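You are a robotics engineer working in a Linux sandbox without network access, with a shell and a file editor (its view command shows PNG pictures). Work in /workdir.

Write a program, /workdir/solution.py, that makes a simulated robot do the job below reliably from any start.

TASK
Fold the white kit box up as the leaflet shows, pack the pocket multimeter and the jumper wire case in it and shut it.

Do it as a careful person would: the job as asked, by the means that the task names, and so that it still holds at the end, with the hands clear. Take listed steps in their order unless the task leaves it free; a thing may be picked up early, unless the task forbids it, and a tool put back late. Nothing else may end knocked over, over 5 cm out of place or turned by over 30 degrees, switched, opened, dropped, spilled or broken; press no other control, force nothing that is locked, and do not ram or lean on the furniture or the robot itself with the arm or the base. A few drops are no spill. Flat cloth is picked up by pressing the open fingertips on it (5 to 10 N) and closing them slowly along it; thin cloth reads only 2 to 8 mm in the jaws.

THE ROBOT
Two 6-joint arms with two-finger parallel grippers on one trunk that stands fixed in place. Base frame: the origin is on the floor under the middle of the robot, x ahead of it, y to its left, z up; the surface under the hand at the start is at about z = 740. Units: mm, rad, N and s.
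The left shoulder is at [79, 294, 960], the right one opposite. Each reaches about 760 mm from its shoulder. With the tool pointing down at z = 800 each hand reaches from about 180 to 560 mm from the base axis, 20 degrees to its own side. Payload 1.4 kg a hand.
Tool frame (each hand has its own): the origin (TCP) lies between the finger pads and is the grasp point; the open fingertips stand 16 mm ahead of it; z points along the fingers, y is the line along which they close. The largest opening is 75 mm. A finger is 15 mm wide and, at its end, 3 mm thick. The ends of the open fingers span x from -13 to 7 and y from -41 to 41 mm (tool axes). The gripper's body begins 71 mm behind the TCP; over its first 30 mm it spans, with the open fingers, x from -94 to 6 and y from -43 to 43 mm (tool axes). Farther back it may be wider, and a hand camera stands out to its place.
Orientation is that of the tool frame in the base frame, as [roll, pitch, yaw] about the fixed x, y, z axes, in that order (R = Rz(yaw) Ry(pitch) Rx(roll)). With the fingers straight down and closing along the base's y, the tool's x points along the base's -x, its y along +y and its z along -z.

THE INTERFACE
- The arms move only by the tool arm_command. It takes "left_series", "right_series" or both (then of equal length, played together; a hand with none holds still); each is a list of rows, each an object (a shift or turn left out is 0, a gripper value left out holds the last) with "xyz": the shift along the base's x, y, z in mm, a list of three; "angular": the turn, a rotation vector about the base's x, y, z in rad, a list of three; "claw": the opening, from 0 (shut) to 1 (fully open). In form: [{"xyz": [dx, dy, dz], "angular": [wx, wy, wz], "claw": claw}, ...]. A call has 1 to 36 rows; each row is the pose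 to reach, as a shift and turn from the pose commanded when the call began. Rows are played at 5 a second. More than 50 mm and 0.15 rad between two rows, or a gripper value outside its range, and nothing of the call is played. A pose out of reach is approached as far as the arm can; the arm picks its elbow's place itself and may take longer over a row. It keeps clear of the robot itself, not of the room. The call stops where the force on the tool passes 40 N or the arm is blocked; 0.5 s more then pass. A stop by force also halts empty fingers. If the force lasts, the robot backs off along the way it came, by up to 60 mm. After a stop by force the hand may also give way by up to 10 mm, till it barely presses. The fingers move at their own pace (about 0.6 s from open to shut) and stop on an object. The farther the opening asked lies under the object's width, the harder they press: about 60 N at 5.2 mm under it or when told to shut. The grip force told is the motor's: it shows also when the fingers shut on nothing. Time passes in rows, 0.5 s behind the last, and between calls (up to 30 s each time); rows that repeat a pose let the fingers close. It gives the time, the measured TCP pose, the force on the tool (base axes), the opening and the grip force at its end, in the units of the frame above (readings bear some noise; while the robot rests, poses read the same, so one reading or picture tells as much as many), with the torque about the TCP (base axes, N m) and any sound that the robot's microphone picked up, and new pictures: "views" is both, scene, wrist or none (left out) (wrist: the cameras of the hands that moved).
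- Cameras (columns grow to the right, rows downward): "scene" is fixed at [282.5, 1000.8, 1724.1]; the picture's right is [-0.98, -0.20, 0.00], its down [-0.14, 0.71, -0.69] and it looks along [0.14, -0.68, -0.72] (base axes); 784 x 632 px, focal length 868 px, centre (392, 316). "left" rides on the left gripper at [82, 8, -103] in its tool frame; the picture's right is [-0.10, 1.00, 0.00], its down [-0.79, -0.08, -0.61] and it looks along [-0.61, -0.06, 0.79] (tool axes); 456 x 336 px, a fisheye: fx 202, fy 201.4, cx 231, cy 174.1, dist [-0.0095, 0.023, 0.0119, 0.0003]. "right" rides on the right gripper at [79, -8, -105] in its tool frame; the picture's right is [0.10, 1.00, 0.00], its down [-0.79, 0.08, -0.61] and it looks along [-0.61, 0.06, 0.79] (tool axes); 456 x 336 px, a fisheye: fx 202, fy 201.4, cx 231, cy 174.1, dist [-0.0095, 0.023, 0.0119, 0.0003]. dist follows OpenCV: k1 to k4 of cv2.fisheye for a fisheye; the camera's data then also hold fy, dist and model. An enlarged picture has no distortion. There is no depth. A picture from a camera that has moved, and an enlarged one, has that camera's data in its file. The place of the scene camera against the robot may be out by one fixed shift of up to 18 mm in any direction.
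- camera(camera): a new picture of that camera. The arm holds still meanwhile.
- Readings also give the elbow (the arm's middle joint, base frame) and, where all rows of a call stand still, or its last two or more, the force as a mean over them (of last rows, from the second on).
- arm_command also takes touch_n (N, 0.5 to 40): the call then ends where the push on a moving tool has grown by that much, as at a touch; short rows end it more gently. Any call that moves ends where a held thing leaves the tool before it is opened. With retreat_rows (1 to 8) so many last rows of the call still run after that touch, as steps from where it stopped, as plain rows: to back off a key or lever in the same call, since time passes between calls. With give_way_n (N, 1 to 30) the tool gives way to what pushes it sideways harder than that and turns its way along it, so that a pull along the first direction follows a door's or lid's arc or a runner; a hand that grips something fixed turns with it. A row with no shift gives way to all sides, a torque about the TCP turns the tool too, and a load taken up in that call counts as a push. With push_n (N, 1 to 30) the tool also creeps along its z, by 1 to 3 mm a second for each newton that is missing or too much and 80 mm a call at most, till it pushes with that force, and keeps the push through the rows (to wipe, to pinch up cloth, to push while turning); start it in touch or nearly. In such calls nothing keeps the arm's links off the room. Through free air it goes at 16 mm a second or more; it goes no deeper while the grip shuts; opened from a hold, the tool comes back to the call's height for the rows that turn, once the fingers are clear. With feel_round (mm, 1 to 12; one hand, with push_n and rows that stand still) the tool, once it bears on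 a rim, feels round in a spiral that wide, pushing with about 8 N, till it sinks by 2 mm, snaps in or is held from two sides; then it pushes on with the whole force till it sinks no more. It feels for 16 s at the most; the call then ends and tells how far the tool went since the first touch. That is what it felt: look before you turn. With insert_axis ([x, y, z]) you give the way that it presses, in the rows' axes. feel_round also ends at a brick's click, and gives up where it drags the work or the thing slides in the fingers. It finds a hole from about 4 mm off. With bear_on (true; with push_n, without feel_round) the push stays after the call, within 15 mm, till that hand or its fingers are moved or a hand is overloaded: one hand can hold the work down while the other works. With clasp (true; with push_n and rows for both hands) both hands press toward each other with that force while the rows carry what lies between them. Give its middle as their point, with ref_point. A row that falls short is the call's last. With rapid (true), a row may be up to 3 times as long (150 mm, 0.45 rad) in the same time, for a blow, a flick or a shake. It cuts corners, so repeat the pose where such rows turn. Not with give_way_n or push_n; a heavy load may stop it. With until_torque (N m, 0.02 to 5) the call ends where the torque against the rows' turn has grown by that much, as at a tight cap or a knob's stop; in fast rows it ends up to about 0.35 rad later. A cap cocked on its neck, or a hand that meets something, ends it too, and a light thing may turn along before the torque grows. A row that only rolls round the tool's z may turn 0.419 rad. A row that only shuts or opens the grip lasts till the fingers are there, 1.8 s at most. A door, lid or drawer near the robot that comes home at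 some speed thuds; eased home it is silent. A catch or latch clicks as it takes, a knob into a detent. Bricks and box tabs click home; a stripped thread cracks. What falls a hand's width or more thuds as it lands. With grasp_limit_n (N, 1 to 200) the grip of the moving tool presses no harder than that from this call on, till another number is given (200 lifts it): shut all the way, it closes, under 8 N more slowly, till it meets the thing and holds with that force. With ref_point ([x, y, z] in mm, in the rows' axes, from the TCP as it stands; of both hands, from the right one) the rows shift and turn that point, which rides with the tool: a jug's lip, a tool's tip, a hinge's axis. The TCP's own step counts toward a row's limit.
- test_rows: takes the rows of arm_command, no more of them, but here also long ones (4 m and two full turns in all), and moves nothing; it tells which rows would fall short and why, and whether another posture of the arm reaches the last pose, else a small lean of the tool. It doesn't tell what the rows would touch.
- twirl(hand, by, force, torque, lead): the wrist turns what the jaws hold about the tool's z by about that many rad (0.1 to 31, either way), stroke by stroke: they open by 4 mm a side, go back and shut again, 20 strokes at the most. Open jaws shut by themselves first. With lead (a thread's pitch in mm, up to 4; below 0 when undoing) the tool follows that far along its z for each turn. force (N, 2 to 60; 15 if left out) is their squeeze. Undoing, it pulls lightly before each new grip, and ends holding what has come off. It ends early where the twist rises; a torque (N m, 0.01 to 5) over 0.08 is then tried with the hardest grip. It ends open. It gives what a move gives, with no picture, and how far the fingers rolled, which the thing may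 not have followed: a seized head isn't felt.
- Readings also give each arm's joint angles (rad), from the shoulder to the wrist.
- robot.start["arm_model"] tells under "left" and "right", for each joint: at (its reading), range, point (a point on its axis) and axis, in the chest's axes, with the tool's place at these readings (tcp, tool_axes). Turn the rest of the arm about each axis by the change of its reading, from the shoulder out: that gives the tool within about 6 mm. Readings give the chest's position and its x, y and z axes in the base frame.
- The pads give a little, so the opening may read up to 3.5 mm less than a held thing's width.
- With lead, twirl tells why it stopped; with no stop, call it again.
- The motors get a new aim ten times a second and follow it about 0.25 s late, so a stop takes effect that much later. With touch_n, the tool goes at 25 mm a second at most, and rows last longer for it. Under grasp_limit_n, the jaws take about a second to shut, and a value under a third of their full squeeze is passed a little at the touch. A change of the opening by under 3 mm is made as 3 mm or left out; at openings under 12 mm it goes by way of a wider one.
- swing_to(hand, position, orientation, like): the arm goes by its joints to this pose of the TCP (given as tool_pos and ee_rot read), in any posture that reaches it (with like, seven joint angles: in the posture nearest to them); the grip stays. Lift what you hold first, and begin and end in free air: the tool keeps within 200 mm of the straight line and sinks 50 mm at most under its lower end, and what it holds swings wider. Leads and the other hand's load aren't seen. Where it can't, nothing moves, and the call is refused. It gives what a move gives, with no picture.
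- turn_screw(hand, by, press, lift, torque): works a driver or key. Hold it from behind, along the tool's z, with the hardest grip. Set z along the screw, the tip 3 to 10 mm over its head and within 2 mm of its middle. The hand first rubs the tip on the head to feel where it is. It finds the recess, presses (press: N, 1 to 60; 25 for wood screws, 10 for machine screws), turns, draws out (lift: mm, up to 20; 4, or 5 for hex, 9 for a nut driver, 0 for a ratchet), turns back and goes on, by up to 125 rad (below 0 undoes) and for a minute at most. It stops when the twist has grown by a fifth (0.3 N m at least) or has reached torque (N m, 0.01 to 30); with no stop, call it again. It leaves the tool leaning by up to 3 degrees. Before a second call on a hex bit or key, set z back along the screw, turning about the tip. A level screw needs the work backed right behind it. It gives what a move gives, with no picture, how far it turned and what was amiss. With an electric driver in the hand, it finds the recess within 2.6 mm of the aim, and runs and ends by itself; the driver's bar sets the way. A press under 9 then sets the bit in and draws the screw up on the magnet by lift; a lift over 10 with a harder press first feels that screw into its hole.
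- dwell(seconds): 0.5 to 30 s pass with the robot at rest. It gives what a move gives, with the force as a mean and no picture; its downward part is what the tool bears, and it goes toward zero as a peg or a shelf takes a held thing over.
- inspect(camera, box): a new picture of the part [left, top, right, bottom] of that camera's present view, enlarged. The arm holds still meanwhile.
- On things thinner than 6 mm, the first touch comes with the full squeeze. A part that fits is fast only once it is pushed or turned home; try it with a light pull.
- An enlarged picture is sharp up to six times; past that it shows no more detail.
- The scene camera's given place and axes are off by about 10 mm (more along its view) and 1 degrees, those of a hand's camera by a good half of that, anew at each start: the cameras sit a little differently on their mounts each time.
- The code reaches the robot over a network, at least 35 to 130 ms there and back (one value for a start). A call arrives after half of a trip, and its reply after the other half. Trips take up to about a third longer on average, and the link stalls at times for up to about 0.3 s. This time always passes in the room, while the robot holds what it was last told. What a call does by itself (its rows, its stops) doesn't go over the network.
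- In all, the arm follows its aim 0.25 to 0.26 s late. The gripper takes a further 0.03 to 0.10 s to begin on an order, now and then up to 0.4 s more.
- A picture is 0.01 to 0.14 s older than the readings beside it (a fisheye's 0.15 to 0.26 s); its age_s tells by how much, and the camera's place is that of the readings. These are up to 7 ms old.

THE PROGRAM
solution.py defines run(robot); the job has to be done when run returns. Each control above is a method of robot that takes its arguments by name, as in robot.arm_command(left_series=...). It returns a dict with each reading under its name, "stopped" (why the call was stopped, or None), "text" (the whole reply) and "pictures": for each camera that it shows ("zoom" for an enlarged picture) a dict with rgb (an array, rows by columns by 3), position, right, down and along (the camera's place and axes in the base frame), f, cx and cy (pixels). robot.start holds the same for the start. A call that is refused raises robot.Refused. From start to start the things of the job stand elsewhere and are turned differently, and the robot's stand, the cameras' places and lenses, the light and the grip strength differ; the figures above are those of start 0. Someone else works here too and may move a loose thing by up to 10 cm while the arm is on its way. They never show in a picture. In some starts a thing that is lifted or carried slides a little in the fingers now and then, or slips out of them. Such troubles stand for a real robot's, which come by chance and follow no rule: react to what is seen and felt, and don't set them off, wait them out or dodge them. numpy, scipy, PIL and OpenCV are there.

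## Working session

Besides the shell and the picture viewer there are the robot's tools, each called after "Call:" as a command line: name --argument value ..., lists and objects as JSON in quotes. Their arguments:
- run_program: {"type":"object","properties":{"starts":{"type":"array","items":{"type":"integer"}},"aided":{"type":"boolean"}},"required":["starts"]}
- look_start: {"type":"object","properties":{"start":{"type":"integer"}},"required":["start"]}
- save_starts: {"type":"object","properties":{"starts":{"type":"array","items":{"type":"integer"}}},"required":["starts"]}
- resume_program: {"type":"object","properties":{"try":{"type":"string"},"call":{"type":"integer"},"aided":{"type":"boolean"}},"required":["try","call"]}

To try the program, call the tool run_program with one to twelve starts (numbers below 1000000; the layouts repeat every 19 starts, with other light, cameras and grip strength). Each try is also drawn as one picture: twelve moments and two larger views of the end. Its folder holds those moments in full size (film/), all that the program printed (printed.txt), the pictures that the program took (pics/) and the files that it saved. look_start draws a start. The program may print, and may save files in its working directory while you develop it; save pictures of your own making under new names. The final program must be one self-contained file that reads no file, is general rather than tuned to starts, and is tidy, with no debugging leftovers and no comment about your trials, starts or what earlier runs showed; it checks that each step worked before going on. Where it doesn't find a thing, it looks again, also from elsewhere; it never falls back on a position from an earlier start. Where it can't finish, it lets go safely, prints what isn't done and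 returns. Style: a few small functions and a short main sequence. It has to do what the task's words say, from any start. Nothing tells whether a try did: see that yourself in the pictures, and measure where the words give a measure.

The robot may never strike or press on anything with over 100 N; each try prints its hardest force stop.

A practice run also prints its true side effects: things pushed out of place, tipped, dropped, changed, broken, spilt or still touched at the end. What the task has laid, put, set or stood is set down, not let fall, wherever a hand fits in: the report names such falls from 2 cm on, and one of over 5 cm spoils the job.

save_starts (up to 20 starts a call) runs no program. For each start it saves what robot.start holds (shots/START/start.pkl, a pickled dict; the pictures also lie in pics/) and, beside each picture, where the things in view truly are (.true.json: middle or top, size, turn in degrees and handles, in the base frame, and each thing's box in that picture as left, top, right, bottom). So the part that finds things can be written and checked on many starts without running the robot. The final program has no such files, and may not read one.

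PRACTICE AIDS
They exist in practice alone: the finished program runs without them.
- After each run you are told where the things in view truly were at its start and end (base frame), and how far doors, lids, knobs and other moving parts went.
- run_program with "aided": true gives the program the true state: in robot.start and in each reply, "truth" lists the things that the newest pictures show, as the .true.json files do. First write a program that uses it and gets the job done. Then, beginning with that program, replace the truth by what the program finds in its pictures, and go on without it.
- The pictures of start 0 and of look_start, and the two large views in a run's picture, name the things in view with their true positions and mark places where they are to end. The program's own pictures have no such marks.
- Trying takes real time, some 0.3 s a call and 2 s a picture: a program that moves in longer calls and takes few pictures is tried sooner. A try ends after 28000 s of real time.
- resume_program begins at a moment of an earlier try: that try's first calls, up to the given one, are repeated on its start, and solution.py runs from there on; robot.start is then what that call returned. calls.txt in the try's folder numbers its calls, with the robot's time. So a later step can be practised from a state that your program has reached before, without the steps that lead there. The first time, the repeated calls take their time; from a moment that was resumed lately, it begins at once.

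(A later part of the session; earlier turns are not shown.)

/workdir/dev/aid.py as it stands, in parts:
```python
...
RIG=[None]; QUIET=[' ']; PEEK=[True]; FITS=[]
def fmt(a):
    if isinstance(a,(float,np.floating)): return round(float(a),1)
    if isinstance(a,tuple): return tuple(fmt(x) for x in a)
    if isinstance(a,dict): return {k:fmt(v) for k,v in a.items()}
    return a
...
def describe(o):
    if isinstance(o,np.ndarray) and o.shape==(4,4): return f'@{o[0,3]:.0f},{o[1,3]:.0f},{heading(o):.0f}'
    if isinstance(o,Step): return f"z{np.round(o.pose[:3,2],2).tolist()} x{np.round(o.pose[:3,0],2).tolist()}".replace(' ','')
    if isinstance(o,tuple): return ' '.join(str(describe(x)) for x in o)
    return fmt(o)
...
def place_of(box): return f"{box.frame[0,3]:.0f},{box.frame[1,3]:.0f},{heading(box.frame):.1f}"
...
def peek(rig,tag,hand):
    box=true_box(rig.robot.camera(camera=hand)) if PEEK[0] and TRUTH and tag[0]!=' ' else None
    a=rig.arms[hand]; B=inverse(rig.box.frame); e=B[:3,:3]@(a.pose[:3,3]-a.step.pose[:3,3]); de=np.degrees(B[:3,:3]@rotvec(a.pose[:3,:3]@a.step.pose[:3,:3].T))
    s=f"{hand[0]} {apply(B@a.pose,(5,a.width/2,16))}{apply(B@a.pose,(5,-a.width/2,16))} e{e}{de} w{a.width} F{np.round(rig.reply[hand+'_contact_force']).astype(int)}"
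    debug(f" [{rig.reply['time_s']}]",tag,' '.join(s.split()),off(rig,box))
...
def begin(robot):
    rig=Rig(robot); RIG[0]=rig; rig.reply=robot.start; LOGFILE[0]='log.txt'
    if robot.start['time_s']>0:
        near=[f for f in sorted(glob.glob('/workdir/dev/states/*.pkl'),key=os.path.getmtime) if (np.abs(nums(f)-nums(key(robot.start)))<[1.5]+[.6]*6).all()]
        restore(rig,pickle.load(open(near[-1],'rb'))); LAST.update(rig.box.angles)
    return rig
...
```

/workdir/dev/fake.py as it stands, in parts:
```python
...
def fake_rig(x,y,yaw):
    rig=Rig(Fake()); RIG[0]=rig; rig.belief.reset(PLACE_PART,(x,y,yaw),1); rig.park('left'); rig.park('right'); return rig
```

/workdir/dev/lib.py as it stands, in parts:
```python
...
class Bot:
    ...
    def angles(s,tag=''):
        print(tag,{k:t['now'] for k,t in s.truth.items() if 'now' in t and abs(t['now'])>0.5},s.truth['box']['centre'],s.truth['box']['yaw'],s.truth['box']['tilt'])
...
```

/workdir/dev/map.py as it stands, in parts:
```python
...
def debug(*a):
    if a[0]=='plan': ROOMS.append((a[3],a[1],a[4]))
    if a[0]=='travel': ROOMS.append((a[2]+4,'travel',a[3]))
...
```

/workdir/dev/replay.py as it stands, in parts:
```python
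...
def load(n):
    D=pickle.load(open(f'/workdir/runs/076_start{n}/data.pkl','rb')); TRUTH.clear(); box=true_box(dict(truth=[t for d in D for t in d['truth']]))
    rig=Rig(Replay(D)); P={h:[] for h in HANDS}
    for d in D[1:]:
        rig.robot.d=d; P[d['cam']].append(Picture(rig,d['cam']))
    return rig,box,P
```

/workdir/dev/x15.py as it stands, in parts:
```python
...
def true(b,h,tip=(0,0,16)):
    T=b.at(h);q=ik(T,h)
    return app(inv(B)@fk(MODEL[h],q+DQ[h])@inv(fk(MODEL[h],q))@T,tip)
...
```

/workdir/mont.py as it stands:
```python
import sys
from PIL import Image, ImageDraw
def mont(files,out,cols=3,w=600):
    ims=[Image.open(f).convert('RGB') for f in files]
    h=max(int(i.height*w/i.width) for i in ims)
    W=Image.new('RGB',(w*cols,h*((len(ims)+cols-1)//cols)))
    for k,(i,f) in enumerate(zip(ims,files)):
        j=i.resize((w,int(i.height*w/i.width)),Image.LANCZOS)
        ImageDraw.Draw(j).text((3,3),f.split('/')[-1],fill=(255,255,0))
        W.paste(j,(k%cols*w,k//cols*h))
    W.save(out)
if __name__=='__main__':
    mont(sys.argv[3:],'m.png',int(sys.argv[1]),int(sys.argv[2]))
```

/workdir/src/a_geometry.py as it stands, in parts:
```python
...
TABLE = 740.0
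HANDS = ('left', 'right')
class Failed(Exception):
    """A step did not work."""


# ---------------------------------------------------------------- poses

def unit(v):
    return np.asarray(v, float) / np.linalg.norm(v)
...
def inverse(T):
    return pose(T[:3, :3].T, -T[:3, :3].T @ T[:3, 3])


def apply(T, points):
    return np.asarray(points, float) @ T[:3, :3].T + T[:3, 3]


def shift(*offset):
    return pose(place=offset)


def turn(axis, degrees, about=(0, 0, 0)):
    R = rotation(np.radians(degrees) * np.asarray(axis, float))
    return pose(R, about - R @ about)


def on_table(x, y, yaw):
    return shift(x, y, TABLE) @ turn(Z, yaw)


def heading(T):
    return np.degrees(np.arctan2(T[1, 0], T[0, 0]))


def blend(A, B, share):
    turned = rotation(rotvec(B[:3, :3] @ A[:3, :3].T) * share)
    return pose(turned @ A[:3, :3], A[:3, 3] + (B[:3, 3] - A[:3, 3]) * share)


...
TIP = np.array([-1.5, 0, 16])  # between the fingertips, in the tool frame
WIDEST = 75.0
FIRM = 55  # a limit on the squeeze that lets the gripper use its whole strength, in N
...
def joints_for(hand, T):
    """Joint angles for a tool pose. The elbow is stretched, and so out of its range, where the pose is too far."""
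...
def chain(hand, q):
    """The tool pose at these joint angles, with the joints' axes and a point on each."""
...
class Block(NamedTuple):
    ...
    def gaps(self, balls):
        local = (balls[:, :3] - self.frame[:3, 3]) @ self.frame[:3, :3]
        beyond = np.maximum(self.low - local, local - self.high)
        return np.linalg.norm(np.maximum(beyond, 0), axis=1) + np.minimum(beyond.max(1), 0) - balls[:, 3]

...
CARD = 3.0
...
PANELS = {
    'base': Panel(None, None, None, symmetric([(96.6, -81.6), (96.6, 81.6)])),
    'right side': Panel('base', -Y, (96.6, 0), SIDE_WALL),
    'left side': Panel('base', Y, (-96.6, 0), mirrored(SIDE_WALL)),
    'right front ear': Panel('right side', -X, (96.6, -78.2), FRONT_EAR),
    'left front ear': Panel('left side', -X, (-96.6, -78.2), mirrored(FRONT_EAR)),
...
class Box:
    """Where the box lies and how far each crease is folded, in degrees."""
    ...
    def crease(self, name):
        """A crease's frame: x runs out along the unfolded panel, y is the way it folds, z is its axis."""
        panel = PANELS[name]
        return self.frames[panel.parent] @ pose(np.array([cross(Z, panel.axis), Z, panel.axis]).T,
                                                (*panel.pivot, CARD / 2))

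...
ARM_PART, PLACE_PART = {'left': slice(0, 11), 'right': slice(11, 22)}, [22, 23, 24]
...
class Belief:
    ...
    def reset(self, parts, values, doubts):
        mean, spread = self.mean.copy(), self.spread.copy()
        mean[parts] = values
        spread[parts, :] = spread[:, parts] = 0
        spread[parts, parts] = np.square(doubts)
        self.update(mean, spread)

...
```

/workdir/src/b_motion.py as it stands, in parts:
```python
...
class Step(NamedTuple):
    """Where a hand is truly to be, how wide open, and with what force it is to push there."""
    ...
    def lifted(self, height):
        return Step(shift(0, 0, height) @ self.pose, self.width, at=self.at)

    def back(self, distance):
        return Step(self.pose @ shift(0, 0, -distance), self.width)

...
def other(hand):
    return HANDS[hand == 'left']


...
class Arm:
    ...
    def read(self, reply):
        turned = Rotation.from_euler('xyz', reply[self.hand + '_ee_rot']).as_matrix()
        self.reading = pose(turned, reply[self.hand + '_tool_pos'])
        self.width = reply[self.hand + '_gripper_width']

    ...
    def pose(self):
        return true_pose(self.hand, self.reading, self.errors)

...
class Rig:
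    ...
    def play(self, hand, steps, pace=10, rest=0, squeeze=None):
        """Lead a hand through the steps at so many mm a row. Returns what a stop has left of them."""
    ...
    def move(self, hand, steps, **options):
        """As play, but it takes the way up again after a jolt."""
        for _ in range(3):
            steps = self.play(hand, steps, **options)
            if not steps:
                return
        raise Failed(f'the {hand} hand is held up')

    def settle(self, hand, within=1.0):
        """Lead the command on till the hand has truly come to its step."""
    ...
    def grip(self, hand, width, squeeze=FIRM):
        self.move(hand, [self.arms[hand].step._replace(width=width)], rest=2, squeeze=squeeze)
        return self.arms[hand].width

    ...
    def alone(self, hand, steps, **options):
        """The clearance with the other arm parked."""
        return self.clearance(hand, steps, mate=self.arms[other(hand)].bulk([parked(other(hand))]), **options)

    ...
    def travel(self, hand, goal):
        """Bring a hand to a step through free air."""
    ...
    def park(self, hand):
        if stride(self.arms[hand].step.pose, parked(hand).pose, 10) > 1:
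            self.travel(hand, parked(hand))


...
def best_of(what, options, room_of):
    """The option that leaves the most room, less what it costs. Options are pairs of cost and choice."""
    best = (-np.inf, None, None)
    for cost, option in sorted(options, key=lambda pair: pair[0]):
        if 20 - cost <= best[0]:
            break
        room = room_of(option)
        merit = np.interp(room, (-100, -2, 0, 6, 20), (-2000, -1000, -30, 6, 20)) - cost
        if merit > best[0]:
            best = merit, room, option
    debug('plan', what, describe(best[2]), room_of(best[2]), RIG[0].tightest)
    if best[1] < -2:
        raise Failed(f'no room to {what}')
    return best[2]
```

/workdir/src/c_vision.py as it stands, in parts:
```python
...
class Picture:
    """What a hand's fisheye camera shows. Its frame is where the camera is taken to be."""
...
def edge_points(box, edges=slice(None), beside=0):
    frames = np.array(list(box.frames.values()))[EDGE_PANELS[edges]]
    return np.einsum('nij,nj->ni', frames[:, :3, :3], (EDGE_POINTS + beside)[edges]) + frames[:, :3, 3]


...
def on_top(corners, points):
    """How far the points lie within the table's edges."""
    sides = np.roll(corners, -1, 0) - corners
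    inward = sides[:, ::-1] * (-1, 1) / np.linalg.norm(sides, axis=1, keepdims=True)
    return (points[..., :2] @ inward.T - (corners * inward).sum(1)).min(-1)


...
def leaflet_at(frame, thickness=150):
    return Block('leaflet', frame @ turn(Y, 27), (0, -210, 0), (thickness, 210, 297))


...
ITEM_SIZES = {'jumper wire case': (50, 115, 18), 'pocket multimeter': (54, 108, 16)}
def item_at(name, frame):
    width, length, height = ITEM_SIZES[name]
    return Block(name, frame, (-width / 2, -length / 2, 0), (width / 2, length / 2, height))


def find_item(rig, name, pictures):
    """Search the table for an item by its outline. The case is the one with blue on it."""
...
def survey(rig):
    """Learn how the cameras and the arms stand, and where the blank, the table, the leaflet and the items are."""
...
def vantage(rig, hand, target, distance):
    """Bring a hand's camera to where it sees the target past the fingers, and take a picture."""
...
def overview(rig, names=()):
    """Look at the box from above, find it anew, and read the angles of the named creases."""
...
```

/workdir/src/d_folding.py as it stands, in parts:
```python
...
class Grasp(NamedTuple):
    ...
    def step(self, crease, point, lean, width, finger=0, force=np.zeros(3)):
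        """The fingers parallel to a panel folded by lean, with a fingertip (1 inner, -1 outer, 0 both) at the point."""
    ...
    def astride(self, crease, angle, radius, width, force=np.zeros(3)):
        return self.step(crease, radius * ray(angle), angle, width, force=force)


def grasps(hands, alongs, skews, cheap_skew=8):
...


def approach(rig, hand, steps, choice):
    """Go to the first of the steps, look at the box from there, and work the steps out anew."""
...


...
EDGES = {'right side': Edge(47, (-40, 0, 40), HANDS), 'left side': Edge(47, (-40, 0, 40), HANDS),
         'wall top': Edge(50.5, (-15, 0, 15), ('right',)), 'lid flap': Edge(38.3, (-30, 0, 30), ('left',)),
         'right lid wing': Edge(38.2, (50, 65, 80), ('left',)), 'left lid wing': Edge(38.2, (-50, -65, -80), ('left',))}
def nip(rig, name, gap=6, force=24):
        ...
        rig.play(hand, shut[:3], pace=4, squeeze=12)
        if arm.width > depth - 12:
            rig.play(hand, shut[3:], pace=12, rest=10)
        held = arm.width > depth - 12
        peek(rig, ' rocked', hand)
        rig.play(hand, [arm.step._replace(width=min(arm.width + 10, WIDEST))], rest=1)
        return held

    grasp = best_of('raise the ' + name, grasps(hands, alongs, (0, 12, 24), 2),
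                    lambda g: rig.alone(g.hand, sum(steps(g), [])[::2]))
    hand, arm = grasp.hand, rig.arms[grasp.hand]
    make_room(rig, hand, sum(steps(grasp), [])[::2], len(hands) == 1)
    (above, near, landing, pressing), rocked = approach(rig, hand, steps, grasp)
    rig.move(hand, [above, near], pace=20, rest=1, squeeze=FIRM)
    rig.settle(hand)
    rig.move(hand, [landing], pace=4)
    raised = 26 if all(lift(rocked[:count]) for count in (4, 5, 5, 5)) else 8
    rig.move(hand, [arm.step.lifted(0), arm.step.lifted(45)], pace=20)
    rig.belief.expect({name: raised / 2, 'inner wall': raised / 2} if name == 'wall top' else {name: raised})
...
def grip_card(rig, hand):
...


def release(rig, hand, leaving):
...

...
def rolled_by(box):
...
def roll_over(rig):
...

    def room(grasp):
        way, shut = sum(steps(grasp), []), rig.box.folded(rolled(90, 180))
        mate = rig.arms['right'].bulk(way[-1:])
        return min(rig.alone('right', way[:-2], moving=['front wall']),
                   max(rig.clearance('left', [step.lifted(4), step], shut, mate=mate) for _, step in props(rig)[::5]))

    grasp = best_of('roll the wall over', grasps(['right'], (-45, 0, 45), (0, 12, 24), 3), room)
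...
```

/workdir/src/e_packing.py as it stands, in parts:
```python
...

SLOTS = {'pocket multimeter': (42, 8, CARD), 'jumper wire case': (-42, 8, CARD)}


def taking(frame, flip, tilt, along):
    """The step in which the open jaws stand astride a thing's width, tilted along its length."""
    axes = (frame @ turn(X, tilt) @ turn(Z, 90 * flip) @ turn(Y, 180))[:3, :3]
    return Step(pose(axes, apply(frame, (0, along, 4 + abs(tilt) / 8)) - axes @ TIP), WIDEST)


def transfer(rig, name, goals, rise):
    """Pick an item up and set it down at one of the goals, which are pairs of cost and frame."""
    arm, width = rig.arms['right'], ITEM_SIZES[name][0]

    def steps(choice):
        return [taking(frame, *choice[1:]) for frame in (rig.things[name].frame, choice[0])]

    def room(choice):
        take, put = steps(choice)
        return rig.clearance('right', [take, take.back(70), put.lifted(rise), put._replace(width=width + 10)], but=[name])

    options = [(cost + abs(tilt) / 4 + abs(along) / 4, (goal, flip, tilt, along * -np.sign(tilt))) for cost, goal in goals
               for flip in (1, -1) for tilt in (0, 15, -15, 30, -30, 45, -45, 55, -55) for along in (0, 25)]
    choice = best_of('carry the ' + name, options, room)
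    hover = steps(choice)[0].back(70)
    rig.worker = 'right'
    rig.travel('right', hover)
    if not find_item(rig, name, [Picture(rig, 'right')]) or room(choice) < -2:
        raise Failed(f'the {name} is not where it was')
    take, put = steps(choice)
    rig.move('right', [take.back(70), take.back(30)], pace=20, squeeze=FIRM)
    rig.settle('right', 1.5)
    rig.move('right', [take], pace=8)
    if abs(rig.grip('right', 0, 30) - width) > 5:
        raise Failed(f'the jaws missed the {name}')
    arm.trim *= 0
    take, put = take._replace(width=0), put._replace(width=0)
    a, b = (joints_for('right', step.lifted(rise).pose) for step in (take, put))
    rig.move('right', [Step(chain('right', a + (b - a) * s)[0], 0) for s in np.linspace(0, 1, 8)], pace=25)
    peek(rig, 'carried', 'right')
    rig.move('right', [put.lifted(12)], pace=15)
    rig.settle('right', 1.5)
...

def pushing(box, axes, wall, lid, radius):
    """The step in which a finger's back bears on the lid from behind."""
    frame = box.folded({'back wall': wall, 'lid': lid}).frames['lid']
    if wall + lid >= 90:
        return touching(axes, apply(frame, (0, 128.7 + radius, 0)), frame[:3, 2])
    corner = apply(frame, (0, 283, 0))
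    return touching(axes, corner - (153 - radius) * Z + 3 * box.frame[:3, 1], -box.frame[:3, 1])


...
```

```bash
cd /workdir; python - <<'E'
s=open('src/d_folding.py').read()
s=s.replace("""    grasp = best_of('raise the ' + name, grasps(hands, alongs, (0, 12, 24), 2),
                    lambda g: rig.alone(g.hand, sum(steps(g), [])[::2]))
""","""    def room(grasp):
        outer_finger = apply(rig.box.crease(name), (depth + gap, 0, grasp.along))
        return min(rig.alone(grasp.hand, sum(steps(grasp), [])[::2]), 3 * on_top(rig.table, outer_finger) - 12)

    grasp = best_of('raise the ' + name, grasps(hands, alongs, (0, 12, 24), 2), room)
""")
open('src/d_folding.py','w').write(s)

s=open('src/e_packing.py').read()
a=s.index("SLOTS ="); b=s.index("def pushing")
s=s[:a]+'''SLOTS = {'pocket multimeter': (42, 8, CARD), 'jumper wire case': (-42, 8, CARD)}
ITEM_SOLE = np.array([(x, y, 0) for x in (-28, 0, 28) for y in np.linspace(-58, 58, 7)])


def gap(blocks, points):
    return min([block.gaps(np.pad(points, ((0, 0), (0, 1)))).min() for block in blocks], default=np.inf)


def taking(frame, flip, tilt, along):
    """The step in which the open jaws stand astride a thing's width, tilted along its length."""
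    axes = (frame @ turn(X, tilt) @ turn(Z, 90 * flip) @ turn(Y, 180))[:3, :3]
    return Step(pose(axes, apply(frame, (0, along, 4 + abs(tilt) / 8)) - axes @ TIP), WIDEST)


def low_way(rig, name, take, put):
    """Steps that carry an item no higher than it must go to clear what lies on its way."""
    blocks = rig.box.blocks() + [block for block in rig.things.values() if block.name != name]
    sole = apply(inverse(take.pose) @ rig.things[name].frame, ITEM_SOLE * (1.3, 1.1, 1))
    way = [chain('right', q)[0] for q in np.linspace(joints_for('right', take.pose), joints_for('right', put.pose), 16)]
    way = [shift(0, 0, take.pose[2, 3] - T[2, 3]) @ T for T in way]
    rises = [next((rise for rise in (18, 40) if gap(blocks, apply(T, sole) + rise * Z) > 11), 70) for T in way]
    return [Step(T, 0).lifted(max(rises[max(k - 1, 0):k + 2])) for k, T in enumerate(way)]


def transfer(rig, name, goals):
    """Pick an item up and set it down at one of the goals, which are pairs of cost and frame."""
    arm, width = rig.arms['right'], ITEM_SIZES[name][0]

    def steps(choice):
        return [taking(frame, *choice[1:]) for frame in (rig.things[name].frame, choice[0])]

    def room(choice):
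        take, put = steps(choice)
        return rig.alone('right', [take, take.back(70), put.lifted(70), put._replace(width=width + 10)], but=[name])

    options = [(cost + abs(tilt) / 4 + along / 4, (goal, flip, tilt, along * -np.sign(tilt))) for cost, goal in goals
               for flip in (1, -1) for tilt in (0, 15, -15, 30, -30, 45, -45, 55, -55) for along in (0, 25)]
    choice, rig.worker = best_of('carry the ' + name, options, room), 'right'
    rig.park('left')
    rig.travel('right', steps(choice)[0].back(70))
    if not find_item(rig, name, [Picture(rig, 'right')]) or room(choice) < -2:
        raise Failed(f'the {name} is not where it was')
    take, put = steps(choice)
    rig.move('right', [take.back(70), take.back(30)], pace=20, squeeze=FIRM)
    rig.settle('right', 1.5)
    rig.move('right', [take], pace=8)
    if abs(rig.grip('right', 0, 30) - width) > 5:
        raise Failed(f'the jaws missed the {name}')
    peek(rig, 'taken', 'right')
    arm.trim *= 0
    put = put._replace(width=0)
    rig.move('right', low_way(rig, name, take, put), pace=25)
    peek(rig, 'carried', 'right')
    rig.move('right', [put.lifted(12)], pace=15)
    rig.settle('right', 1.5)
    rig.move('right', [put.lifted(-2)._replace(force=-2 * Z)], pace=4)
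    peek(rig, 'down', 'right')
    rig.grip('right', width + 10)
    rig.things[name] = item_at(name, choice[0])
    rig.move('right', [put._replace(width=width + 10).back(70)], pace=20)


def set_aside(rig, name, boxes):
    """Put an item where the right hand reaches it well, clear of the box in each of these places."""
    blocks = sum((box.blocks() for box in boxes), [block for block in rig.things.values() if block.name != name])
    spots = sorted(itertools.product(range(280, 541, 20), range(-400, -179, 20), range(0, 180, 45)),
                   key=lambda spot: np.hypot(spot[0] - 380, spot[1] + 260))
    free = (spot for spot in spots for sole in [apply(on_table(*spot), ITEM_SOLE)]
            if on_top(rig.table, sole).min() > 12 and gap(blocks, sole + 2 * Z) > 32)
    transfer(rig, name, [(k / 4, on_table(x, y, yaw + turned))
                         for k, (x, y, yaw) in enumerate(itertools.islice(free, 12)) for turned in (0, 180)])
    seek(rig, name)


def pack(rig, name):
    try:
        transfer(rig, name, [(0, rig.box.frame @ shift(*SLOTS[name]) @ turn(Z, yaw)) for yaw in (0, 180)])
    except NoRoom:
        set_aside(rig, name, [rig.box])


'''+s[b:]
open('src/e_packing.py','w').write(s)

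s=open('src/a_geometry.py').read()
s=s.replace('''    """A step did not work."""
''','''    """A step did not work."""


class NoRoom(Failed):
    """The arms cannot do a step where the things lie now."""
''')
open('src/a_geometry.py','w').write(s)
s=open('src/b_motion.py').read()
s=s.replace("raise Failed(f'no room to {what}')","raise NoRoom(f'no room to {what}')")
s=s.replace("    debug('plan', what, describe(best[2]), room_of(best[2]), RIG[0].tightest)\n","    debug_plan(what, best[2], room_of)\n")
s=s.replace("    best = (-np.inf, None, None)\n","    best = (-np.inf, -np.inf, None)\n")
open('src/b_motion.py','w').write(s)

s=open('src/c_vision.py').read()
s+='''

def seek(rig, name):
    """Look for an item where it was last, and then over the rest of the table."""
    last = rig.things[name].frame[:3, 3]
    for target in (last, *((x, y, TABLE) for x, y in ((420, -250), (540, -200), (300, -300), (400, -100)))):
        try:
            if find_item(rig, name, [vantage(rig, 'right', target, 300)]):
                return
        except NoRoom:
            continue
    raise Failed(f'the {name} is not to be seen')
'''
open('src/c_vision.py','w').write(s)
E
cat >> dev/aid.py <<'E'
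def debug_plan(what,choice,room_of):
    if choice is not None:
        r=room_of(choice); debug('plan' if r<3 else ' plan',what,describe(choice),r,RIG[0].tightest)
E
sed -i "s/if a\[0\]=='plan'/if a[0].strip()=='plan'/" dev/map.py
cat > src/f_job.py <<'E'


# ---------------------------------------------------------------- the job

BEST_PLACE = np.array([382, 55, -2])  # where both arms reach all round the box
TRIES = 5


def station(rig):
    """The best place for the box that has the table under it and keeps clear of the leaflet, and how much better it is."""
    box = Box(pose(), rig.box.angles)
    rim = edge_points(box, slice(None, None, 8))
    borne = [(x, y, 0) for x in (-85, 85) for y in (-70, 70)] + [
        apply(box.crease(name), (edge.depth + 18, 0, edge.alongs[1])) for name, edge in EDGES.items() if box.angles[name] < 15]

    def cost(place):
        frame = on_table(*place)
        lacks = -on_top(rig.table, apply(frame, borne)).min(), 22 - gap([rig.things['leaflet']], apply(frame, rim))
        return np.linalg.norm((place - BEST_PLACE) * (1, 0.7, 3)) + 4 * np.maximum(lacks, 0).sum()

    best = min(BEST_PLACE + np.mgrid[-40:61:5, -30:31:15, -14:11:2].reshape(3, -1).T, key=cost)
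    return on_table(*best), cost(rig.belief.mean[PLACE_PART]) - cost(best)


def route(rig, goal):
    """The box at places along a way to the goal that keeps clear of the leaflet."""
    start, shares = rig.box.frame, np.linspace(0, 1, 9)
    routes = [(bow / 5 + abs(power - 1), [
        Box(pose(blend(start, goal, s ** power)[:3, :3], blend(start, goal, s)[:3, 3] - bow * np.sin(np.pi * s) * X),
            rig.box.angles) for s in shares]) for bow in (0, 25, 50) for power in (1, 0.5, 2)]
    return max(routes, key=lambda r: min(gap([rig.things['leaflet']], edge_points(box)) - r[0] for box in r[1][1:]))[1]


def carry(rig, walls, way):
    """Take the box by a standing wall and slide it along the way."""
    def steps(choice):
        wall, grasp = choice
        held = [grasp.astride(box.crease(wall), box.angles[wall], 27, 0) for box in [rig.box] + way[1:]]
        opened, loose = (step._replace(width=30) for step in (held[0], held[-1]))
        return [opened.back(50), opened], held[1:], [loose, loose.back(50)]

    def room(choice):
        coming, _, leaving = steps(choice)
        return min(rig.alone(choice[1].hand, part, box=box, moving=[choice[0]])
                   for part, box in ((coming, way[0]), (leaving, way[-1])))

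    options = [(cost, (wall, grasp)) for wall in walls for cost, grasp in grasps(HANDS, (-35, 0, 35), (0, 15, 25, 35))]
    choice = best_of('move the box', options, room)
    hand = choice[1].hand
    rig.park(other(hand))
    coming, held, leaving = approach(rig, hand, steps, choice)
    rig.move(hand, coming, pace=15)
    grip_card(rig, hand)
    rig.move(hand, held, pace=15, rest=1)
    release(rig, hand, leaving)
    rig.belief.reset(PLACE_PART, (*way[-1].frame[:2, 3], heading(way[-1].frame)), (5, 5, 2))
    overview(rig)


def bring_near(rig):
    """Once a wall stands to take it by, slide the box to where it is best worked on. Items in its way go aside."""
    walls = [name for name in ('right side', 'left side') if rig.box.angles[name] > 70]
    goal, gain = station(rig)
    if walls and gain > 16:
        way = route(rig, goal)
        for name in ITEM_SIZES:
            sole = apply(rig.things[name].frame, ITEM_SOLE) + 2 * Z
            if not packed(rig, name) and min(gap(box.blocks(), sole) - margin for box, margin in zip(way[1:], [8] * 7 + [25])) < 0:
                set_aside(rig, name, way)
                debug_done(rig, 'aside ' + name)
        carry(rig, walls, way)
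        debug_done(rig, 'carried')


def packed(rig, name):
    return (np.abs(apply(inverse(rig.box.frame) @ rig.things[name].frame, ITEM_SOLE)[:, :2]) < (88, 76)).all()


def withdraw(rig):
    """Open the jaws and take both hands off the work."""
    for hand, arm in rig.arms.items():
        if arm.pose[2, 3] < TABLE + 90:
            loose = Step(arm.pose, min(max(arm.width + 14, arm.step.width), WIDEST))
            rig.play(hand, [loose], rest=2)
            rig.play(hand, [loose.back(35), loose.back(35).lifted(40)], pace=15)


def achieve(rig, name, done, action, *arguments):
    """Do a step, and look at what has come of it, until it is done."""
    for _ in range(TRIES):
        if done():
            return
        try:
            bring_near(rig)
            action(rig, name, *arguments)
        except Failed as trouble:
            print(f'Trying again, as {trouble}.')
            withdraw(rig)
            if name not in ITEM_SIZES:
                for item in ITEM_SIZES: pass
        overview(rig, [name] if name in PANELS else [])
        debug_done(rig, action.__name__ + ' ' + name)
    if not done():
        raise Failed(f'the {name} is not in its place')


def fold(rig, name, least, action, *arguments):
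    achieve(rig, name, lambda: rig.box.angles[name] > least, action, *arguments)


def stand_up(rig, name, least, action, *arguments):
    fold(rig, name, 19, nip)
    fold(rig, name, least, action, *arguments)


def fold_up(rig):
    sides = ['right side', 'left side']
    for name in sides if rig.box.frame[0, 3] < 400 else sides[::-1]:
        stand_up(rig, name, 83, bend, 153, 16)
    for name in ('right front ear', 'left front ear'):
        fold(rig, name, 83, fold_ear)
    achieve(rig, 'wall top', lambda: rolled_by(rig.box) > 19 or rig.box.angles['front wall'] > 30, nip)
    fold(rig, 'front wall', 35, raise_front)
    achieve(rig, 'front wall', lambda: rig.clicks and rig.box.angles['front wall'] > 80, lock_front)
    for name in ('left back ear', 'right back ear'):
        fold(rig, name, 83, fold_ear)
    for name in ('right lid wing', 'left lid wing'):
        stand_up(rig, name, 90, bend, 158, 8)
    stand_up(rig, 'lid flap', 68, bend_flap)
    fold(rig, 'back wall', 15, raise_lid)


def job(rig):
    if rig.table is None:
        survey(rig)
        debug_done(rig, 'survey')
    fold_up(rig)
    for name in SLOTS:
        achieve(rig, name, lambda: packed(rig, name), pack)
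    fold(rig, 'lid', 85, shut_lid)
    for hand in HANDS:
        rig.park(hand)
E
cat > solution.py <<'E'
exec(open('/workdir/dev/aid.py').read())
def run(robot):
    job(begin(robot))
E
cat >> dev/fake.py <<'E'
def seek(rig,name): vantage(rig,'right',rig.things[name].frame[:3,3],300)
LEAF={0:(613,254,-13,190,-392),1:(564,104,10,153,-494),2:(560,256,-6,149,-401),3:(694,226,-3,292,-296),4:(705,202,-5,288,-449),5:(603,153,-5,192,-494),6:(554,190,6,152,-398),7:(552,194,-4,153,-443),8:(607,160,-3,148,-407),9:(692,136,7,236,-443),15:(635,175,11,200,-430)}
def layout(n):
    T={t['name']:t for t in json.load(open(f'/workdir/shots/{n}/pics/000_scene.true.json'))['things']}; P=lambda k:(*T[k]['centre'][:2],T[k]['yaw'])
    rig=fake_rig(*P('white kit box')); x,y,a,near,end=LEAF[n]
    rig.things={'leaflet':leaflet_at(on_table(x,y,a)),**{k:item_at(k,on_table(*P(k))) for k in ITEM_SIZES}}
    rig.table=np.array([(near,end),(800,end),(800,700),(near,700)],float); return rig
E
cat > dev/dry.py <<'E'
exec(open('/workdir/dev/fake.py').read())
OUT=[]
def debug(*a):
    if str(a[0])[0]!=' ': OUT.append(' '.join(str(fmt(x)) for x in a))
def print_(*a): OUT.append(a[0])
def debug_done(rig,what):
    if what=='carried': OUT.append('carried '+place_of(rig.box))
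    if 'aside' in what: OUT.append(what+describe(rig.things[what[6:]].frame))
def one(n):
    global print
    p=print; print=print_; OUT.clear(); t=time.time(); rig=layout(n)
    try: job(rig)
    except Failed as e: OUT.append('FAILED '+str(e))
    print=p
    return f'{n} ({time.time()-t:.0f}s): '+'; '.join(list(dict.fromkeys(OUT)))
if __name__=='__main__':
    from multiprocessing import Pool
    for r in Pool(2).imap(one,eval(sys.argv[1])): print(r[:600],flush=True)
E
OMP_NUM_THREADS=1 python dev/dry.py "[*range(10),15]"
```

```text
0 (21s): aside jumper wire case@380,-260,-45; aside pocket multimeter@280,-220,135; carried 382,55,-2.0; plan prop the inner wall 45 -0.2 arm
1 (20s): carried 377,55,0.0
2 (19s): aside jumper wire case@380,-260,0; carried 382,55,-2.0; plan prop the inner wall 45 -0.2 arm
3 (21s): aside jumper wire case@500,-220,135; aside pocket multimeter@360,-220,0; carried 402,55,-10.0; carried 382,55,-2.0
4 (24s): carried 397,55,-10.0; carried 382,55,-2.0; plan carry the jumper wire case @340,64,178 -1 -55 25 -21.2 table; plan carry the jumper wire case @360,-260,180 -1 -55 25 -13.1 joints; Trying again, as no room to carry the jumper wire case.; FAILED the jumper wire case is not in its place
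5 (22s): aside jumper wire case@340,-260,-45; carried 382,55,-2.0; plan prop the inner wall 45 -0.2 arm
6 (19s): aside jumper wire case@380,-260,0; carried 382,55,-2.0; plan prop the inner wall 45 -0.2 arm
7 (20s): carried 382,55,-2.0; plan prop the inner wall 45 -0.2 arm
8 (21s): aside jumper wire case@380,-260,0; aside pocket multimeter@280,-260,0; carried 382,55,-2.0; plan prop the inner wall 45 -0.2 arm
9 (19s): carried 382,55,-2.0; plan prop the inner wall 45 -0.2 arm
15 (19s): carried 382,55,-2.0; plan prop the inner wall 45 -0.2 arm
```

Call:
run_program --starts '[15]' --aided true

```text
start 15: the program crashed; ended at 398 s after 221 calls; force stops 2, the hardest at 40 N; side effects: none; picture: runs/077_start15/film.png
truly, at the start (base frame, mm): white kit box middle [408.0, 105.0, 741.0], turned 5.0 degrees; pocket multimeter middle [339.0, -268.0, 751.0], turned -165.0 degrees; white kit box inside top [408.0, 107.0, 743.0], turned 5.0 degrees; jumper wire case middle [467.0, -211.0, 749.0], turned 131.0 degrees; white kit box inner wall middle [421.0, -53.0, 741.0], turned to 0.0 degrees (shut 90.0, open 0.0); white kit box wall top middle [419.0, -26.0, 741.0], turned to -0.0 degrees (shut 90.0, open 0.0); white kit box left front ear middle [297.0, -12.0, 741.0], turned to -0.0 degrees (shut 90.0, open 0.0); white kit box lid flap middle [383.0, 405.0, 741.0], turned to 0.0 degrees (shut 90.0, open 0.0); white kit box front wall middle [417.0, 0.0, 741.0], turned to -0.0 degrees (shut 90.0, open 0.0); white kit box left lid wing middle [281.0, 304.0, 741.0], turned to 0.0 degrees (shut 90.0, open 0.0); white kit box lid middle [391.0, 310.0, 741.0], turned to 0.0 degrees (shut 90.0, open 0.0); white kit box right front ear middle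 [537.0, 8.0, 741.0], turned to -0.0 degrees (shut 90.0, open 0.0); white kit box left back ear middle [280.0, 200.0, 741.0], turned to 0.0 degrees (shut 90.0, open 0.0); white kit box left side middle [288.0, 95.0, 741.0], turned to 0.0 degrees (shut 90.0, open 0.0); white kit box right lid wing middle [501.0, 322.0, 741.0], turned to 0.0 degrees (shut 90.0, open 0.0); white kit box back wall middle [399.0, 210.0, 741.0], turned to -0.0 degrees (shut 90.0, open 0.0)
truly, at the end (base frame, mm): white kit box middle [411.0, 54.0, 742.0], turned 0.0 degrees; pocket multimeter middle [339.0, -268.0, 751.0], turned -165.0 degrees; white kit box inside top [411.0, 56.0, 743.0], turned 0.0 degrees; jumper wire case middle [467.0, -211.0, 749.0], turned 131.0 degrees; white kit box left side middle [307.0, 55.0, 764.0], turned to 70.5 degrees (shut 90.0, open 0.0); white kit box left back ear middle [307.0, 160.0, 764.0], turned to 0.2 degrees (shut 90.0, open 0.0); white kit box back wall middle [412.0, 160.0, 742.0], turned to -0.0 degrees (shut 90.0, open 0.0); white kit box left front ear middle [306.0, -53.0, 764.0], turned to -0.0 degrees (shut 90.0, open 0.0); white kit box front wall middle [411.0, -51.0, 742.0], turned to 0.0 degrees (shut 90.0, open 0.0); white kit box lid middle [412.0, 260.0, 741.0], turned to 0.0 degrees (shut 90.0, open 0.0); white kit box right side middle [531.0, 54.0, 742.0], turned to 0.4 degrees (shut 90.0, open 0.0); white kit box right back ear middle [531.0, 159.0, 742.0], turned to 0.6 degrees (shut 90.0, open 0.0); white kit box left lid wing middle [302.0, 263.0, 742.0], turned to 0.2 degrees (shut 90.0, open 0.0); white kit box wall top middle [410.0, -78.0, 742.0], turned to 0.0 degrees (shut 90.0, open 0.0); white kit box inner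 wall middle [410.0, -104.0, 742.0], turned to 0.0 degrees (shut 90.0, open 0.0); white kit box right lid wing middle [522.0, 262.0, 742.0], turned to 0.5 degrees (shut 90.0, open 0.0)
truly, parts that move: white kit box inner wall turns from 90 (shut) to 0 (open) degrees: 0 at the start, 0 to 0 on the way, 0 at the end; white kit box wall top turns from 90 (shut) to 0 (open) degrees: -0 at the start, -0 to -0 on the way, 0 at the end; white kit box left front ear turns from 90 (shut) to 0 (open) degrees: -0 at the start, -0 to 0.1 on the way, -0 at the end; white kit box lid flap turns from 90 (shut) to 0 (open) degrees: 0 at the start, 0 to 0 on the way, 0 at the end; white kit box front wall turns from 90 (shut) to 0 (open) degrees: -0 at the start, -0 to 0.3 on the way, 0 at the end; white kit box left lid wing turns from 90 (shut) to 0 (open) degrees: 0 at the start, 0 to 0.2 on the way, 0.2 at the end; white kit box lid turns from 90 (shut) to 0 (open) degrees: 0 at the start, -0.1 to 0.2 on the way, 0 at the end; white kit box right front ear turns from 90 (shut) to 0 (open) degrees: -0 at the start, -0 to 0.3 on the way, 0.2 at the end
[50.5] #10 survey 233/244s1 233/243s0 177/179s3 220/226s1 153/159s2 160/166s1 179/187s2 176/207s1 239/249s2 134/141s1 215/227s1 > 407,104,4.5 | d1,1,0.2 
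STOP stopped in row 4 (left hand): the force on the tool passed its limit at 40 N (the readings are from after the stop); the commanded pose is now the measured one []
[91.8] #12 nip left side 157/161s1 157/161s0 > 406,105,4.2 | d1,0,0.5 
STOP stopped in row 2 (left hand): the force on the tool passed its limit at 40 N (the readings are from after the stop); the commanded pose is now the measured one []
[147.6] #14 nip left side 156/162s1 158/162s0 > ls=23 406,105,4.3 | d1,-1,0.5 
[191.5] #16 bend left side 88/169s4 156/159s4 156/158s1 > ls=67 444,107,6.3 | d2,1,0.4 ls=63
[237.2] #18 bend left side 93/178s4 157/161s4 157/160s1 > ls=70 479,107,7.6 | d1,-0,0.4 ls=66
[282.4] #20 bend left side 88/172s4 105/109s3 105/109s1 > ls=74 508,106,8.9 | d2,0,0.3 ls=71
[301.2] #22 carried 156/161s2 156/161s1 > 385,64,-0.2 | d5,3,0.5 ls=72
[342.0] #24 bend left side 85/172s4 159/164s3 159/164s1 > 418,59,0.7 | d5,3,0.4 ls=70
[359.4] #26 carried 157/162s2 156/162s1 > ls=77 378,55,-1.9 | d2,3,0.4 ls=75
[397.5] #28 bend left side 32/182s1 156/158s3 156/158s1 > ls=75 407,52,-0.9 | d4,3,0.6 ls=70
Traceback (most recent call last):
  File "solution.py", line 3, in run
    job(begin(robot))
    ~~~^^^^^^^^^^^^^^
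  File "/workdir/src/f_job.py", line 137, in job
    fold_up(rig)
    ~~~~~~~^^^^^
  File "/workdir/src/f_job.py", line 119, in fold_up
    stand_up(rig, name, 83, bend, 153, 16)
    ~~~~~~~~^^^^^^^^^^^^^^^^^^^^^^^^^^^^^^
  File "/workdir/src/f_job.py", line 113, in stand_up
    fold(rig, name, least, action, *arguments)
    ~~~~^^^^^^^^^^^^^^^^^^^^^^^^^^^^^^^^^^^^^^
  File "/workdir/src/f_job.py", line 108, in fold
    achieve(rig, name, lambda: rig.box.angles[name] > least, action, *arguments)
    ~~~~~~~^^^^^^^^^^^^^^^^^^^^^^^^^^^^^^^^^^^^^^^^^^^^^^^^^^^^^^^^^^^^^^^^^^^^^
  File "/workdir/src/f_job.py", line 104, in achieve
    raise Failed(f'the {name} is not in its place')
<run_path>.Failed: the left side is not in its place
```

```bash
cd /workdir; cat > lg.sh <<'E'
#!/bin/bash
# lg.sh FROM TO [START] : lines of the last run's log between two patterns
d=$(ls -d /workdir/runs/*_start${3:-*} | tail -1); sed -n "/$1/,/$2/p" $d/log.txt | cut -c1-${W:-175} | head -${N:-40}
E
chmod +x lg.sh; N=34 ./lg.sh survey "237.2"; d=runs/077_start15; awk '$2>55 && $2<92' $d/calls.txt | cut -c1-110 | head -30
```

```text
[50.5] #10 survey 233/244s1 233/243s0 177/179s3 220/226s1 153/159s2 160/166s1 179/187s2 176/207s1 239/249s2 134/141s1 215/227s1 > 407,104,4.5 | d1,1,0.2 
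 plan raise the left side left 0 0 1 31.9 strain
 look 11 119/122s1 406,105,4.2  | d2,0,0.5 
STOP stopped in row 4 (left hand): the force on the tool passed its limit at 40 N (the readings are from after the stop); the commanded pose is now the measured one []
 [86.0]  rocked l [-88.2 8.5 -2.4][-88.2 8.5 -2.4] e[ 18.5 2.1 -11.6][-0.7 -3.2 -1. ] w0.0 F[ 8 2 22] 
 plan look z[0.02,-0.26,-0.97]x[-0.07,0.96,-0.26] 52.3 joints
[91.8] #12 nip left side 157/161s1 157/161s0 > 406,105,4.2 | d1,0,0.5 
 plan raise the left side left 0 0 1 31.9 strain
 look 13 115/117s0 405,105,4.1  | d2,-0,0.6 
 [110.3]  rocked l [-75.5 4.8 -1.9][-141.4 5. 11.3] e[-0.8 -1.7 -4.7][ 0.5 -0.4 -0.3] w67.2 F[-2 -1 23] 
 [120.7]  rocked l [-76.9 4.4 -1.6][-136.5 4.7 21. ] e[-1.4 -2. -4.1][-0. 0.2 -0.2] w63.7 F[-1 -2 24] 
 [132.0]  rocked l [-79.2 4.6 -1.7][-133.9 4.8 19.5] e[-1.2 -1.8 -4.9][-0.2 0.5 -0.2] w58.7 F[-1 -1 26] 
STOP stopped in row 2 (left hand): the force on the tool passed its limit at 40 N (the readings are from after the stop); the commanded pose is now the measured one []
 [141.8]  rocked l [-91.2 6.5 -1.5][-134.3 6.4 16.4] e[-7. -0. -6.6][-0.1 1.9 0.2] w46.7 F[ 0 -2 23] 
 plan look z[0.02,-0.26,-0.97]x[-0.07,0.96,-0.26] 52.5 joints
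[147.6] #14 nip left side 156/162s1 158/162s0 > ls=23 406,105,4.3 | d1,-1,0.5 
 plan bend the left side left 0 0 1 22.8 joints
 look 15 117/122s1 405,105,4.2 ls=25 | d2,-1,0.6 
 [164.3]  pinched l [-92.6 3.5 35.1][-94.8 3.5 34.8] e[ 5.2 -2.8 1.6][-0.7 -2. 0.1] w2.2 F[0 3 2] 
 [185.5] peak l [-46.7 5.8 1.2][-68.1 5.8 8.4] e[ -2.5 -0.5 -10.9][-0.6 0.6 0.2] w22.6 F[ 0 -1 3] | d48,0,3.6 ls=83
 plan look z[0.02,-0.26,-0.97]x[-0.07,0.96,-0.26] 52.9 joints
 box [447.  103.    7.2] 0.26
[191.5] #16 bend left side 88/169s4 156/159s4 156/158s1 > ls=67 444,107,6.3 | d2,1,0.4 ls=63
 plan bend the left side left 0 -15 1 32.5 joints
 look 17 117/126s1 443,107,6.4 ls=68 lbe=1 | d4,0,0.3 ls=63
 [209.3]  pinched l [-95.7 -2.4 35.5][-97.6 -2.4 35.2] e[ 2.6 -2.3 2. ][-0.4 -0.5 0.3] w1.9 F[0 1 3] 
 [231.2] peak l [-48. 3.9 1.2][-68.9 3.9 8.3] e[ -3.5 3.7 -11.1][ 0.5 0.5 -0.3] w22.1 F[0 0 4] | d46,-3,2.4 ls=85
 plan look z[0.03,-0.26,-0.97]x[-0.11,0.96,-0.26] 44.5 joints
 box [480.  103.    9.4] 0.26
[237.2] #18 bend left side 93/178s4 157/161s4 157/160s1 > ls=70 479,107,7.6 | d1,-0,0.4 ls=66
33 65.6 s arm_command
34 71.4 s arm_command
35 72.5 s dwell
36 72.5 s camera
37 74.5 s arm_command
38 75.5 s arm_command
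39 76.5 s arm_command
40 77.5 s arm_command
41 78.8 s arm_command
42 80.4 s arm_command
43 81.6 s arm_command
44 86.0 s arm_command
45 87.2 s arm_command
46 89.0 s arm_command
47 90.8 s arm_command
48 91.8 s dwell
49 91.9 s camera
```

```bash
cd /workdir; grep -l "bend the left side\|bend the right side" runs/*/printed.txt | tr '\n' ' '; grep -n "^def " dev/old_*.py | grep -i "bend\|clamp"; f=$(grep -l "bend the left side" runs/0[0-6]*/printed.txt | tail -1); grep -A8 "bend the left side" $f | cut -c1-220; cat $(dirname $f)/solution.py | head -20 | cut -c1-200
```

```text
runs/021_start15/printed.txt runs/023_start15/printed.txt runs/024_start15/printed.txt runs/027_start15/printed.txt runs/028_start15/printed.txt runs/031_start15/printed.txt runs/035_start15/printed.txt runs/040_start15/printed.txt runs/041_start15/printed.txt runs/044_start15/printed.txt runs/045_start15/printed.txt dev/old_clamp.py:1:def clamps(rig, hand, force=6):
dev/old_clamp.py:14:def hold(rig, hand, work, box=None):
dev/old_clamp.py:29:def clamp(rig, hand, step):
dev/old_clamp.py:38:def bear(rig, hand, step):
dev/old_lever.py:134:def bend(rig, name, depth, alongs, hands=HANDS, peak=130):
dev/old_nip.py:95:def bend(rig, name, depth, alongs, hands=HANDS, peak=130):
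dev/old_nip2.py:127:def bend(rig, name, depth, alongs, hands=HANDS, peak=130):
plan bend the left side left 0 0 1 37.8 joints
[399.0] gripped 362,96,-0.5 rs=93 ls=82 rfe=-43 rbe=-43| l [-102.9 8.1 34.3][-105. 8.1 34.1] e[1.9 1. 0.8][ 0.2 -1.1 0.2] w2.2 F[ 0 1 -1]
[404.9] down 359,94,-0.5 rs=93 ls=139 rfe=-43 lfe=-4 rbe=-43 lbe=-4| l [-62.6 9.1 11.6][-75.1 9.2 19.3] e[ 2.5 0. -4.4][-0.3 -0.3 -0.3] w14.7 F[-6 0 11]
[406.5] down 360,94,-0.6 rs=93 ls=143 rfe=-43 lfe=-12 rbe=-43 lbe=-12| l [-55.6 8.2 9.8][-73.1 8.2 16.9] e[ 1.4 -0.7 -3.5][-0.4 0. 0.2] w18.9 F[-3 0 18]
[407.6] down 360,94,-0.6 rs=93 ls=145 rfe=-43 lfe=-18 rbe=-43 lbe=-18| l [-50.9 8.1 7.6][-72.7 8. 14.8] e[ 0.7 -0.8 -2.8][-0.5 0.4 0.1] w23.0 F[-3 0 26]
[418.2] peak 360,94,-0.6 rs=93 ls=162 rfe=-43 lfe=-76 rbe=-43 lbe=-76| l [-47. 8.3 1.2][-68.9 8.3 8. ] e[ 4.4 -0.7 -9.2][-0.5 -0.7 -0. ] w22.9 F[-3 -1 22]
[428.6] ==> 361,94,-0.5 rs=93 ls=93 rfe=-42 lfe=-40 rbe=-43 lbe=-40
CHECKPOINT upright
exec(open('/workdir/dev/aid.py').read())
def run(robot):
    rig=start15(robot,'sides'); sim(rig,rs=75,ls=75)
    carry(rig,'right side',on_table(350,95,0)); see(rig,'carried')
    for name in ('right side','left side'):
        bend(rig,name,47,(-35,0,35)); see(rig,'==>')
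    save(rig,'upright')
```

```bash
cd /workdir; cat dev/old_clamp.py | cut -c1-200; grep -l "def bend" dev/*.py dev/*/*.py
```

```text
def clamps(rig, hand, force=6):
    """Ways for a hand to take one of the three finished walls between its jaws."""
    front = rig.box.crease('front wall') @ shift(-3.3, 0, 0)
    options = [(cost, grasp.astride(front, 90, 24, 0, -force * Z))
               for cost, grasp in grasps([hand], (-55, 0, 55), (0, 15), 10)]
    for side in ('left side', 'right side'):
        crease = rig.box.crease(side)
        forward = -crease[:3, 2] @ rig.box.frame[:3, 1]
        options += [(2 + abs(skew - 30) / 10, Grasp(hand, 15 * forward, -skew * forward, flip).astride(
            crease, 90, 20, 0, -force * Z)) for skew in (15, 30, 40) for flip in (1, -1)]
    return options


def hold(rig, hand, work, box=None):
    """A hand keeps the box in place where it leaves room for the other hand's steps."""
    arm, mate = rig.arms[hand], rig.arms[other(hand)].bulk(work)
    walled = rig.box.angles['inner wall'] > 80
    moving = ['front wall', 'left side', 'right side'] * walled
    if arm.step.force.any() and rig.clearance(hand, [arm.step], box, moving, mate=mate) > 4:
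        return
    step = best_of('hold the box', (clamps if walled else holds)(rig, hand), lambda s: min(
        rig.clearance(hand, [s], box, moving, mate=mate), rig.alone(hand, [s, s.lifted(60)], moving=moving)))
    let_go(rig, hand)
    if rig.clearance(hand, [step, step.lifted(60)], moving=moving) < 20:
        rig.park(other(hand))
    (clamp if walled else bear)(rig, hand, step)


def clamp(rig, hand, step):
    opened = Step(step.pose, 40)
    rig.travel(hand, opened.lifted(50))
    rig.move(hand, [opened], pace=15)
    if not 1 < rig.grip(hand, 0) < 13:
        raise Failed('the wall is not in the jaws')
    rig.move(hand, [step])


def bear(rig, hand, step):
    rig.travel(hand, step.lifted(60))
    rig.move(hand, [step.lifted(10)], pace=20, squeeze=FIRM)
    rig.move(hand, [step._replace(force=step.force / 8)], pace=4)
    rig.move(hand, [step], pace=16)


dev/old_lever.py
dev/old_nip.py
dev/old_nip2.py
dev/src_076/d_folding.py
```

```bash
cd /workdir; python mont.py 2 800 runs/077_start15/fit016.jpg runs/077_start15/fit017.jpg
```

```text
(no output)
```

View /workdir/m.png

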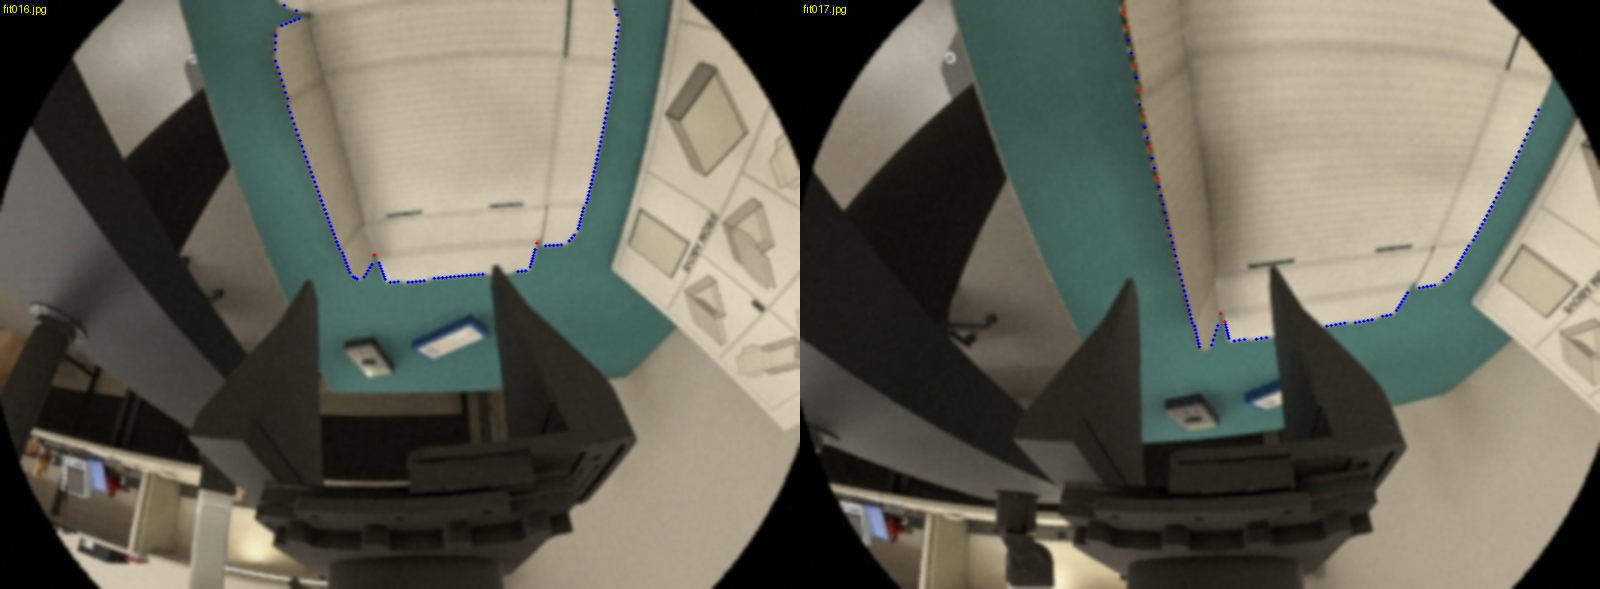

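```bash
cd /workdir; ls runs/077_start15/pics | sed -n '14,24p' | tr '\n' ' '; python - <<'E'
import cv2,glob,numpy as np
F=sorted(glob.glob('runs/077_start15/pics/*_left.png'))
print(len(F),F[-16:])
T=[]
for f in F[10:14]:
    im=cv2.imread(f); T.append(cv2.resize(im[10:130,140:240],None,fx=4,fy=4,interpolation=cv2.INTER_CUBIC))
cv2.imwrite('m.png',np.hstack(T))
E
```

```text
016_left.png 020_left.json 020_left.png 025_right.json 025_right.png 029_right.json 029_right.png 033_right.json 033_right.png 036_right.json 036_right.png 29 ['runs/077_start15/pics/132_left.png', 'runs/077_start15/pics/154_left.png', 'runs/077_start15/pics/158_left.png', 'runs/077_start15/pics/161_left.png', 'runs/077_start15/pics/182_left.png', 'runs/077_start15/pics/186_left.png', 'runs/077_start15/pics/189_left.png', 'runs/077_start15/pics/198_left.png', 'runs/077_start15/pics/201_left.png', 'runs/077_start15/pics/219_left.png', 'runs/077_start15/pics/224_left.png', 'runs/077_start15/pics/227_left.png', 'runs/077_start15/pics/236_left.png', 'runs/077_start15/pics/239_left.png', 'runs/077_start15/pics/255_left.png', 'runs/077_start15/pics/259_left.png']
```

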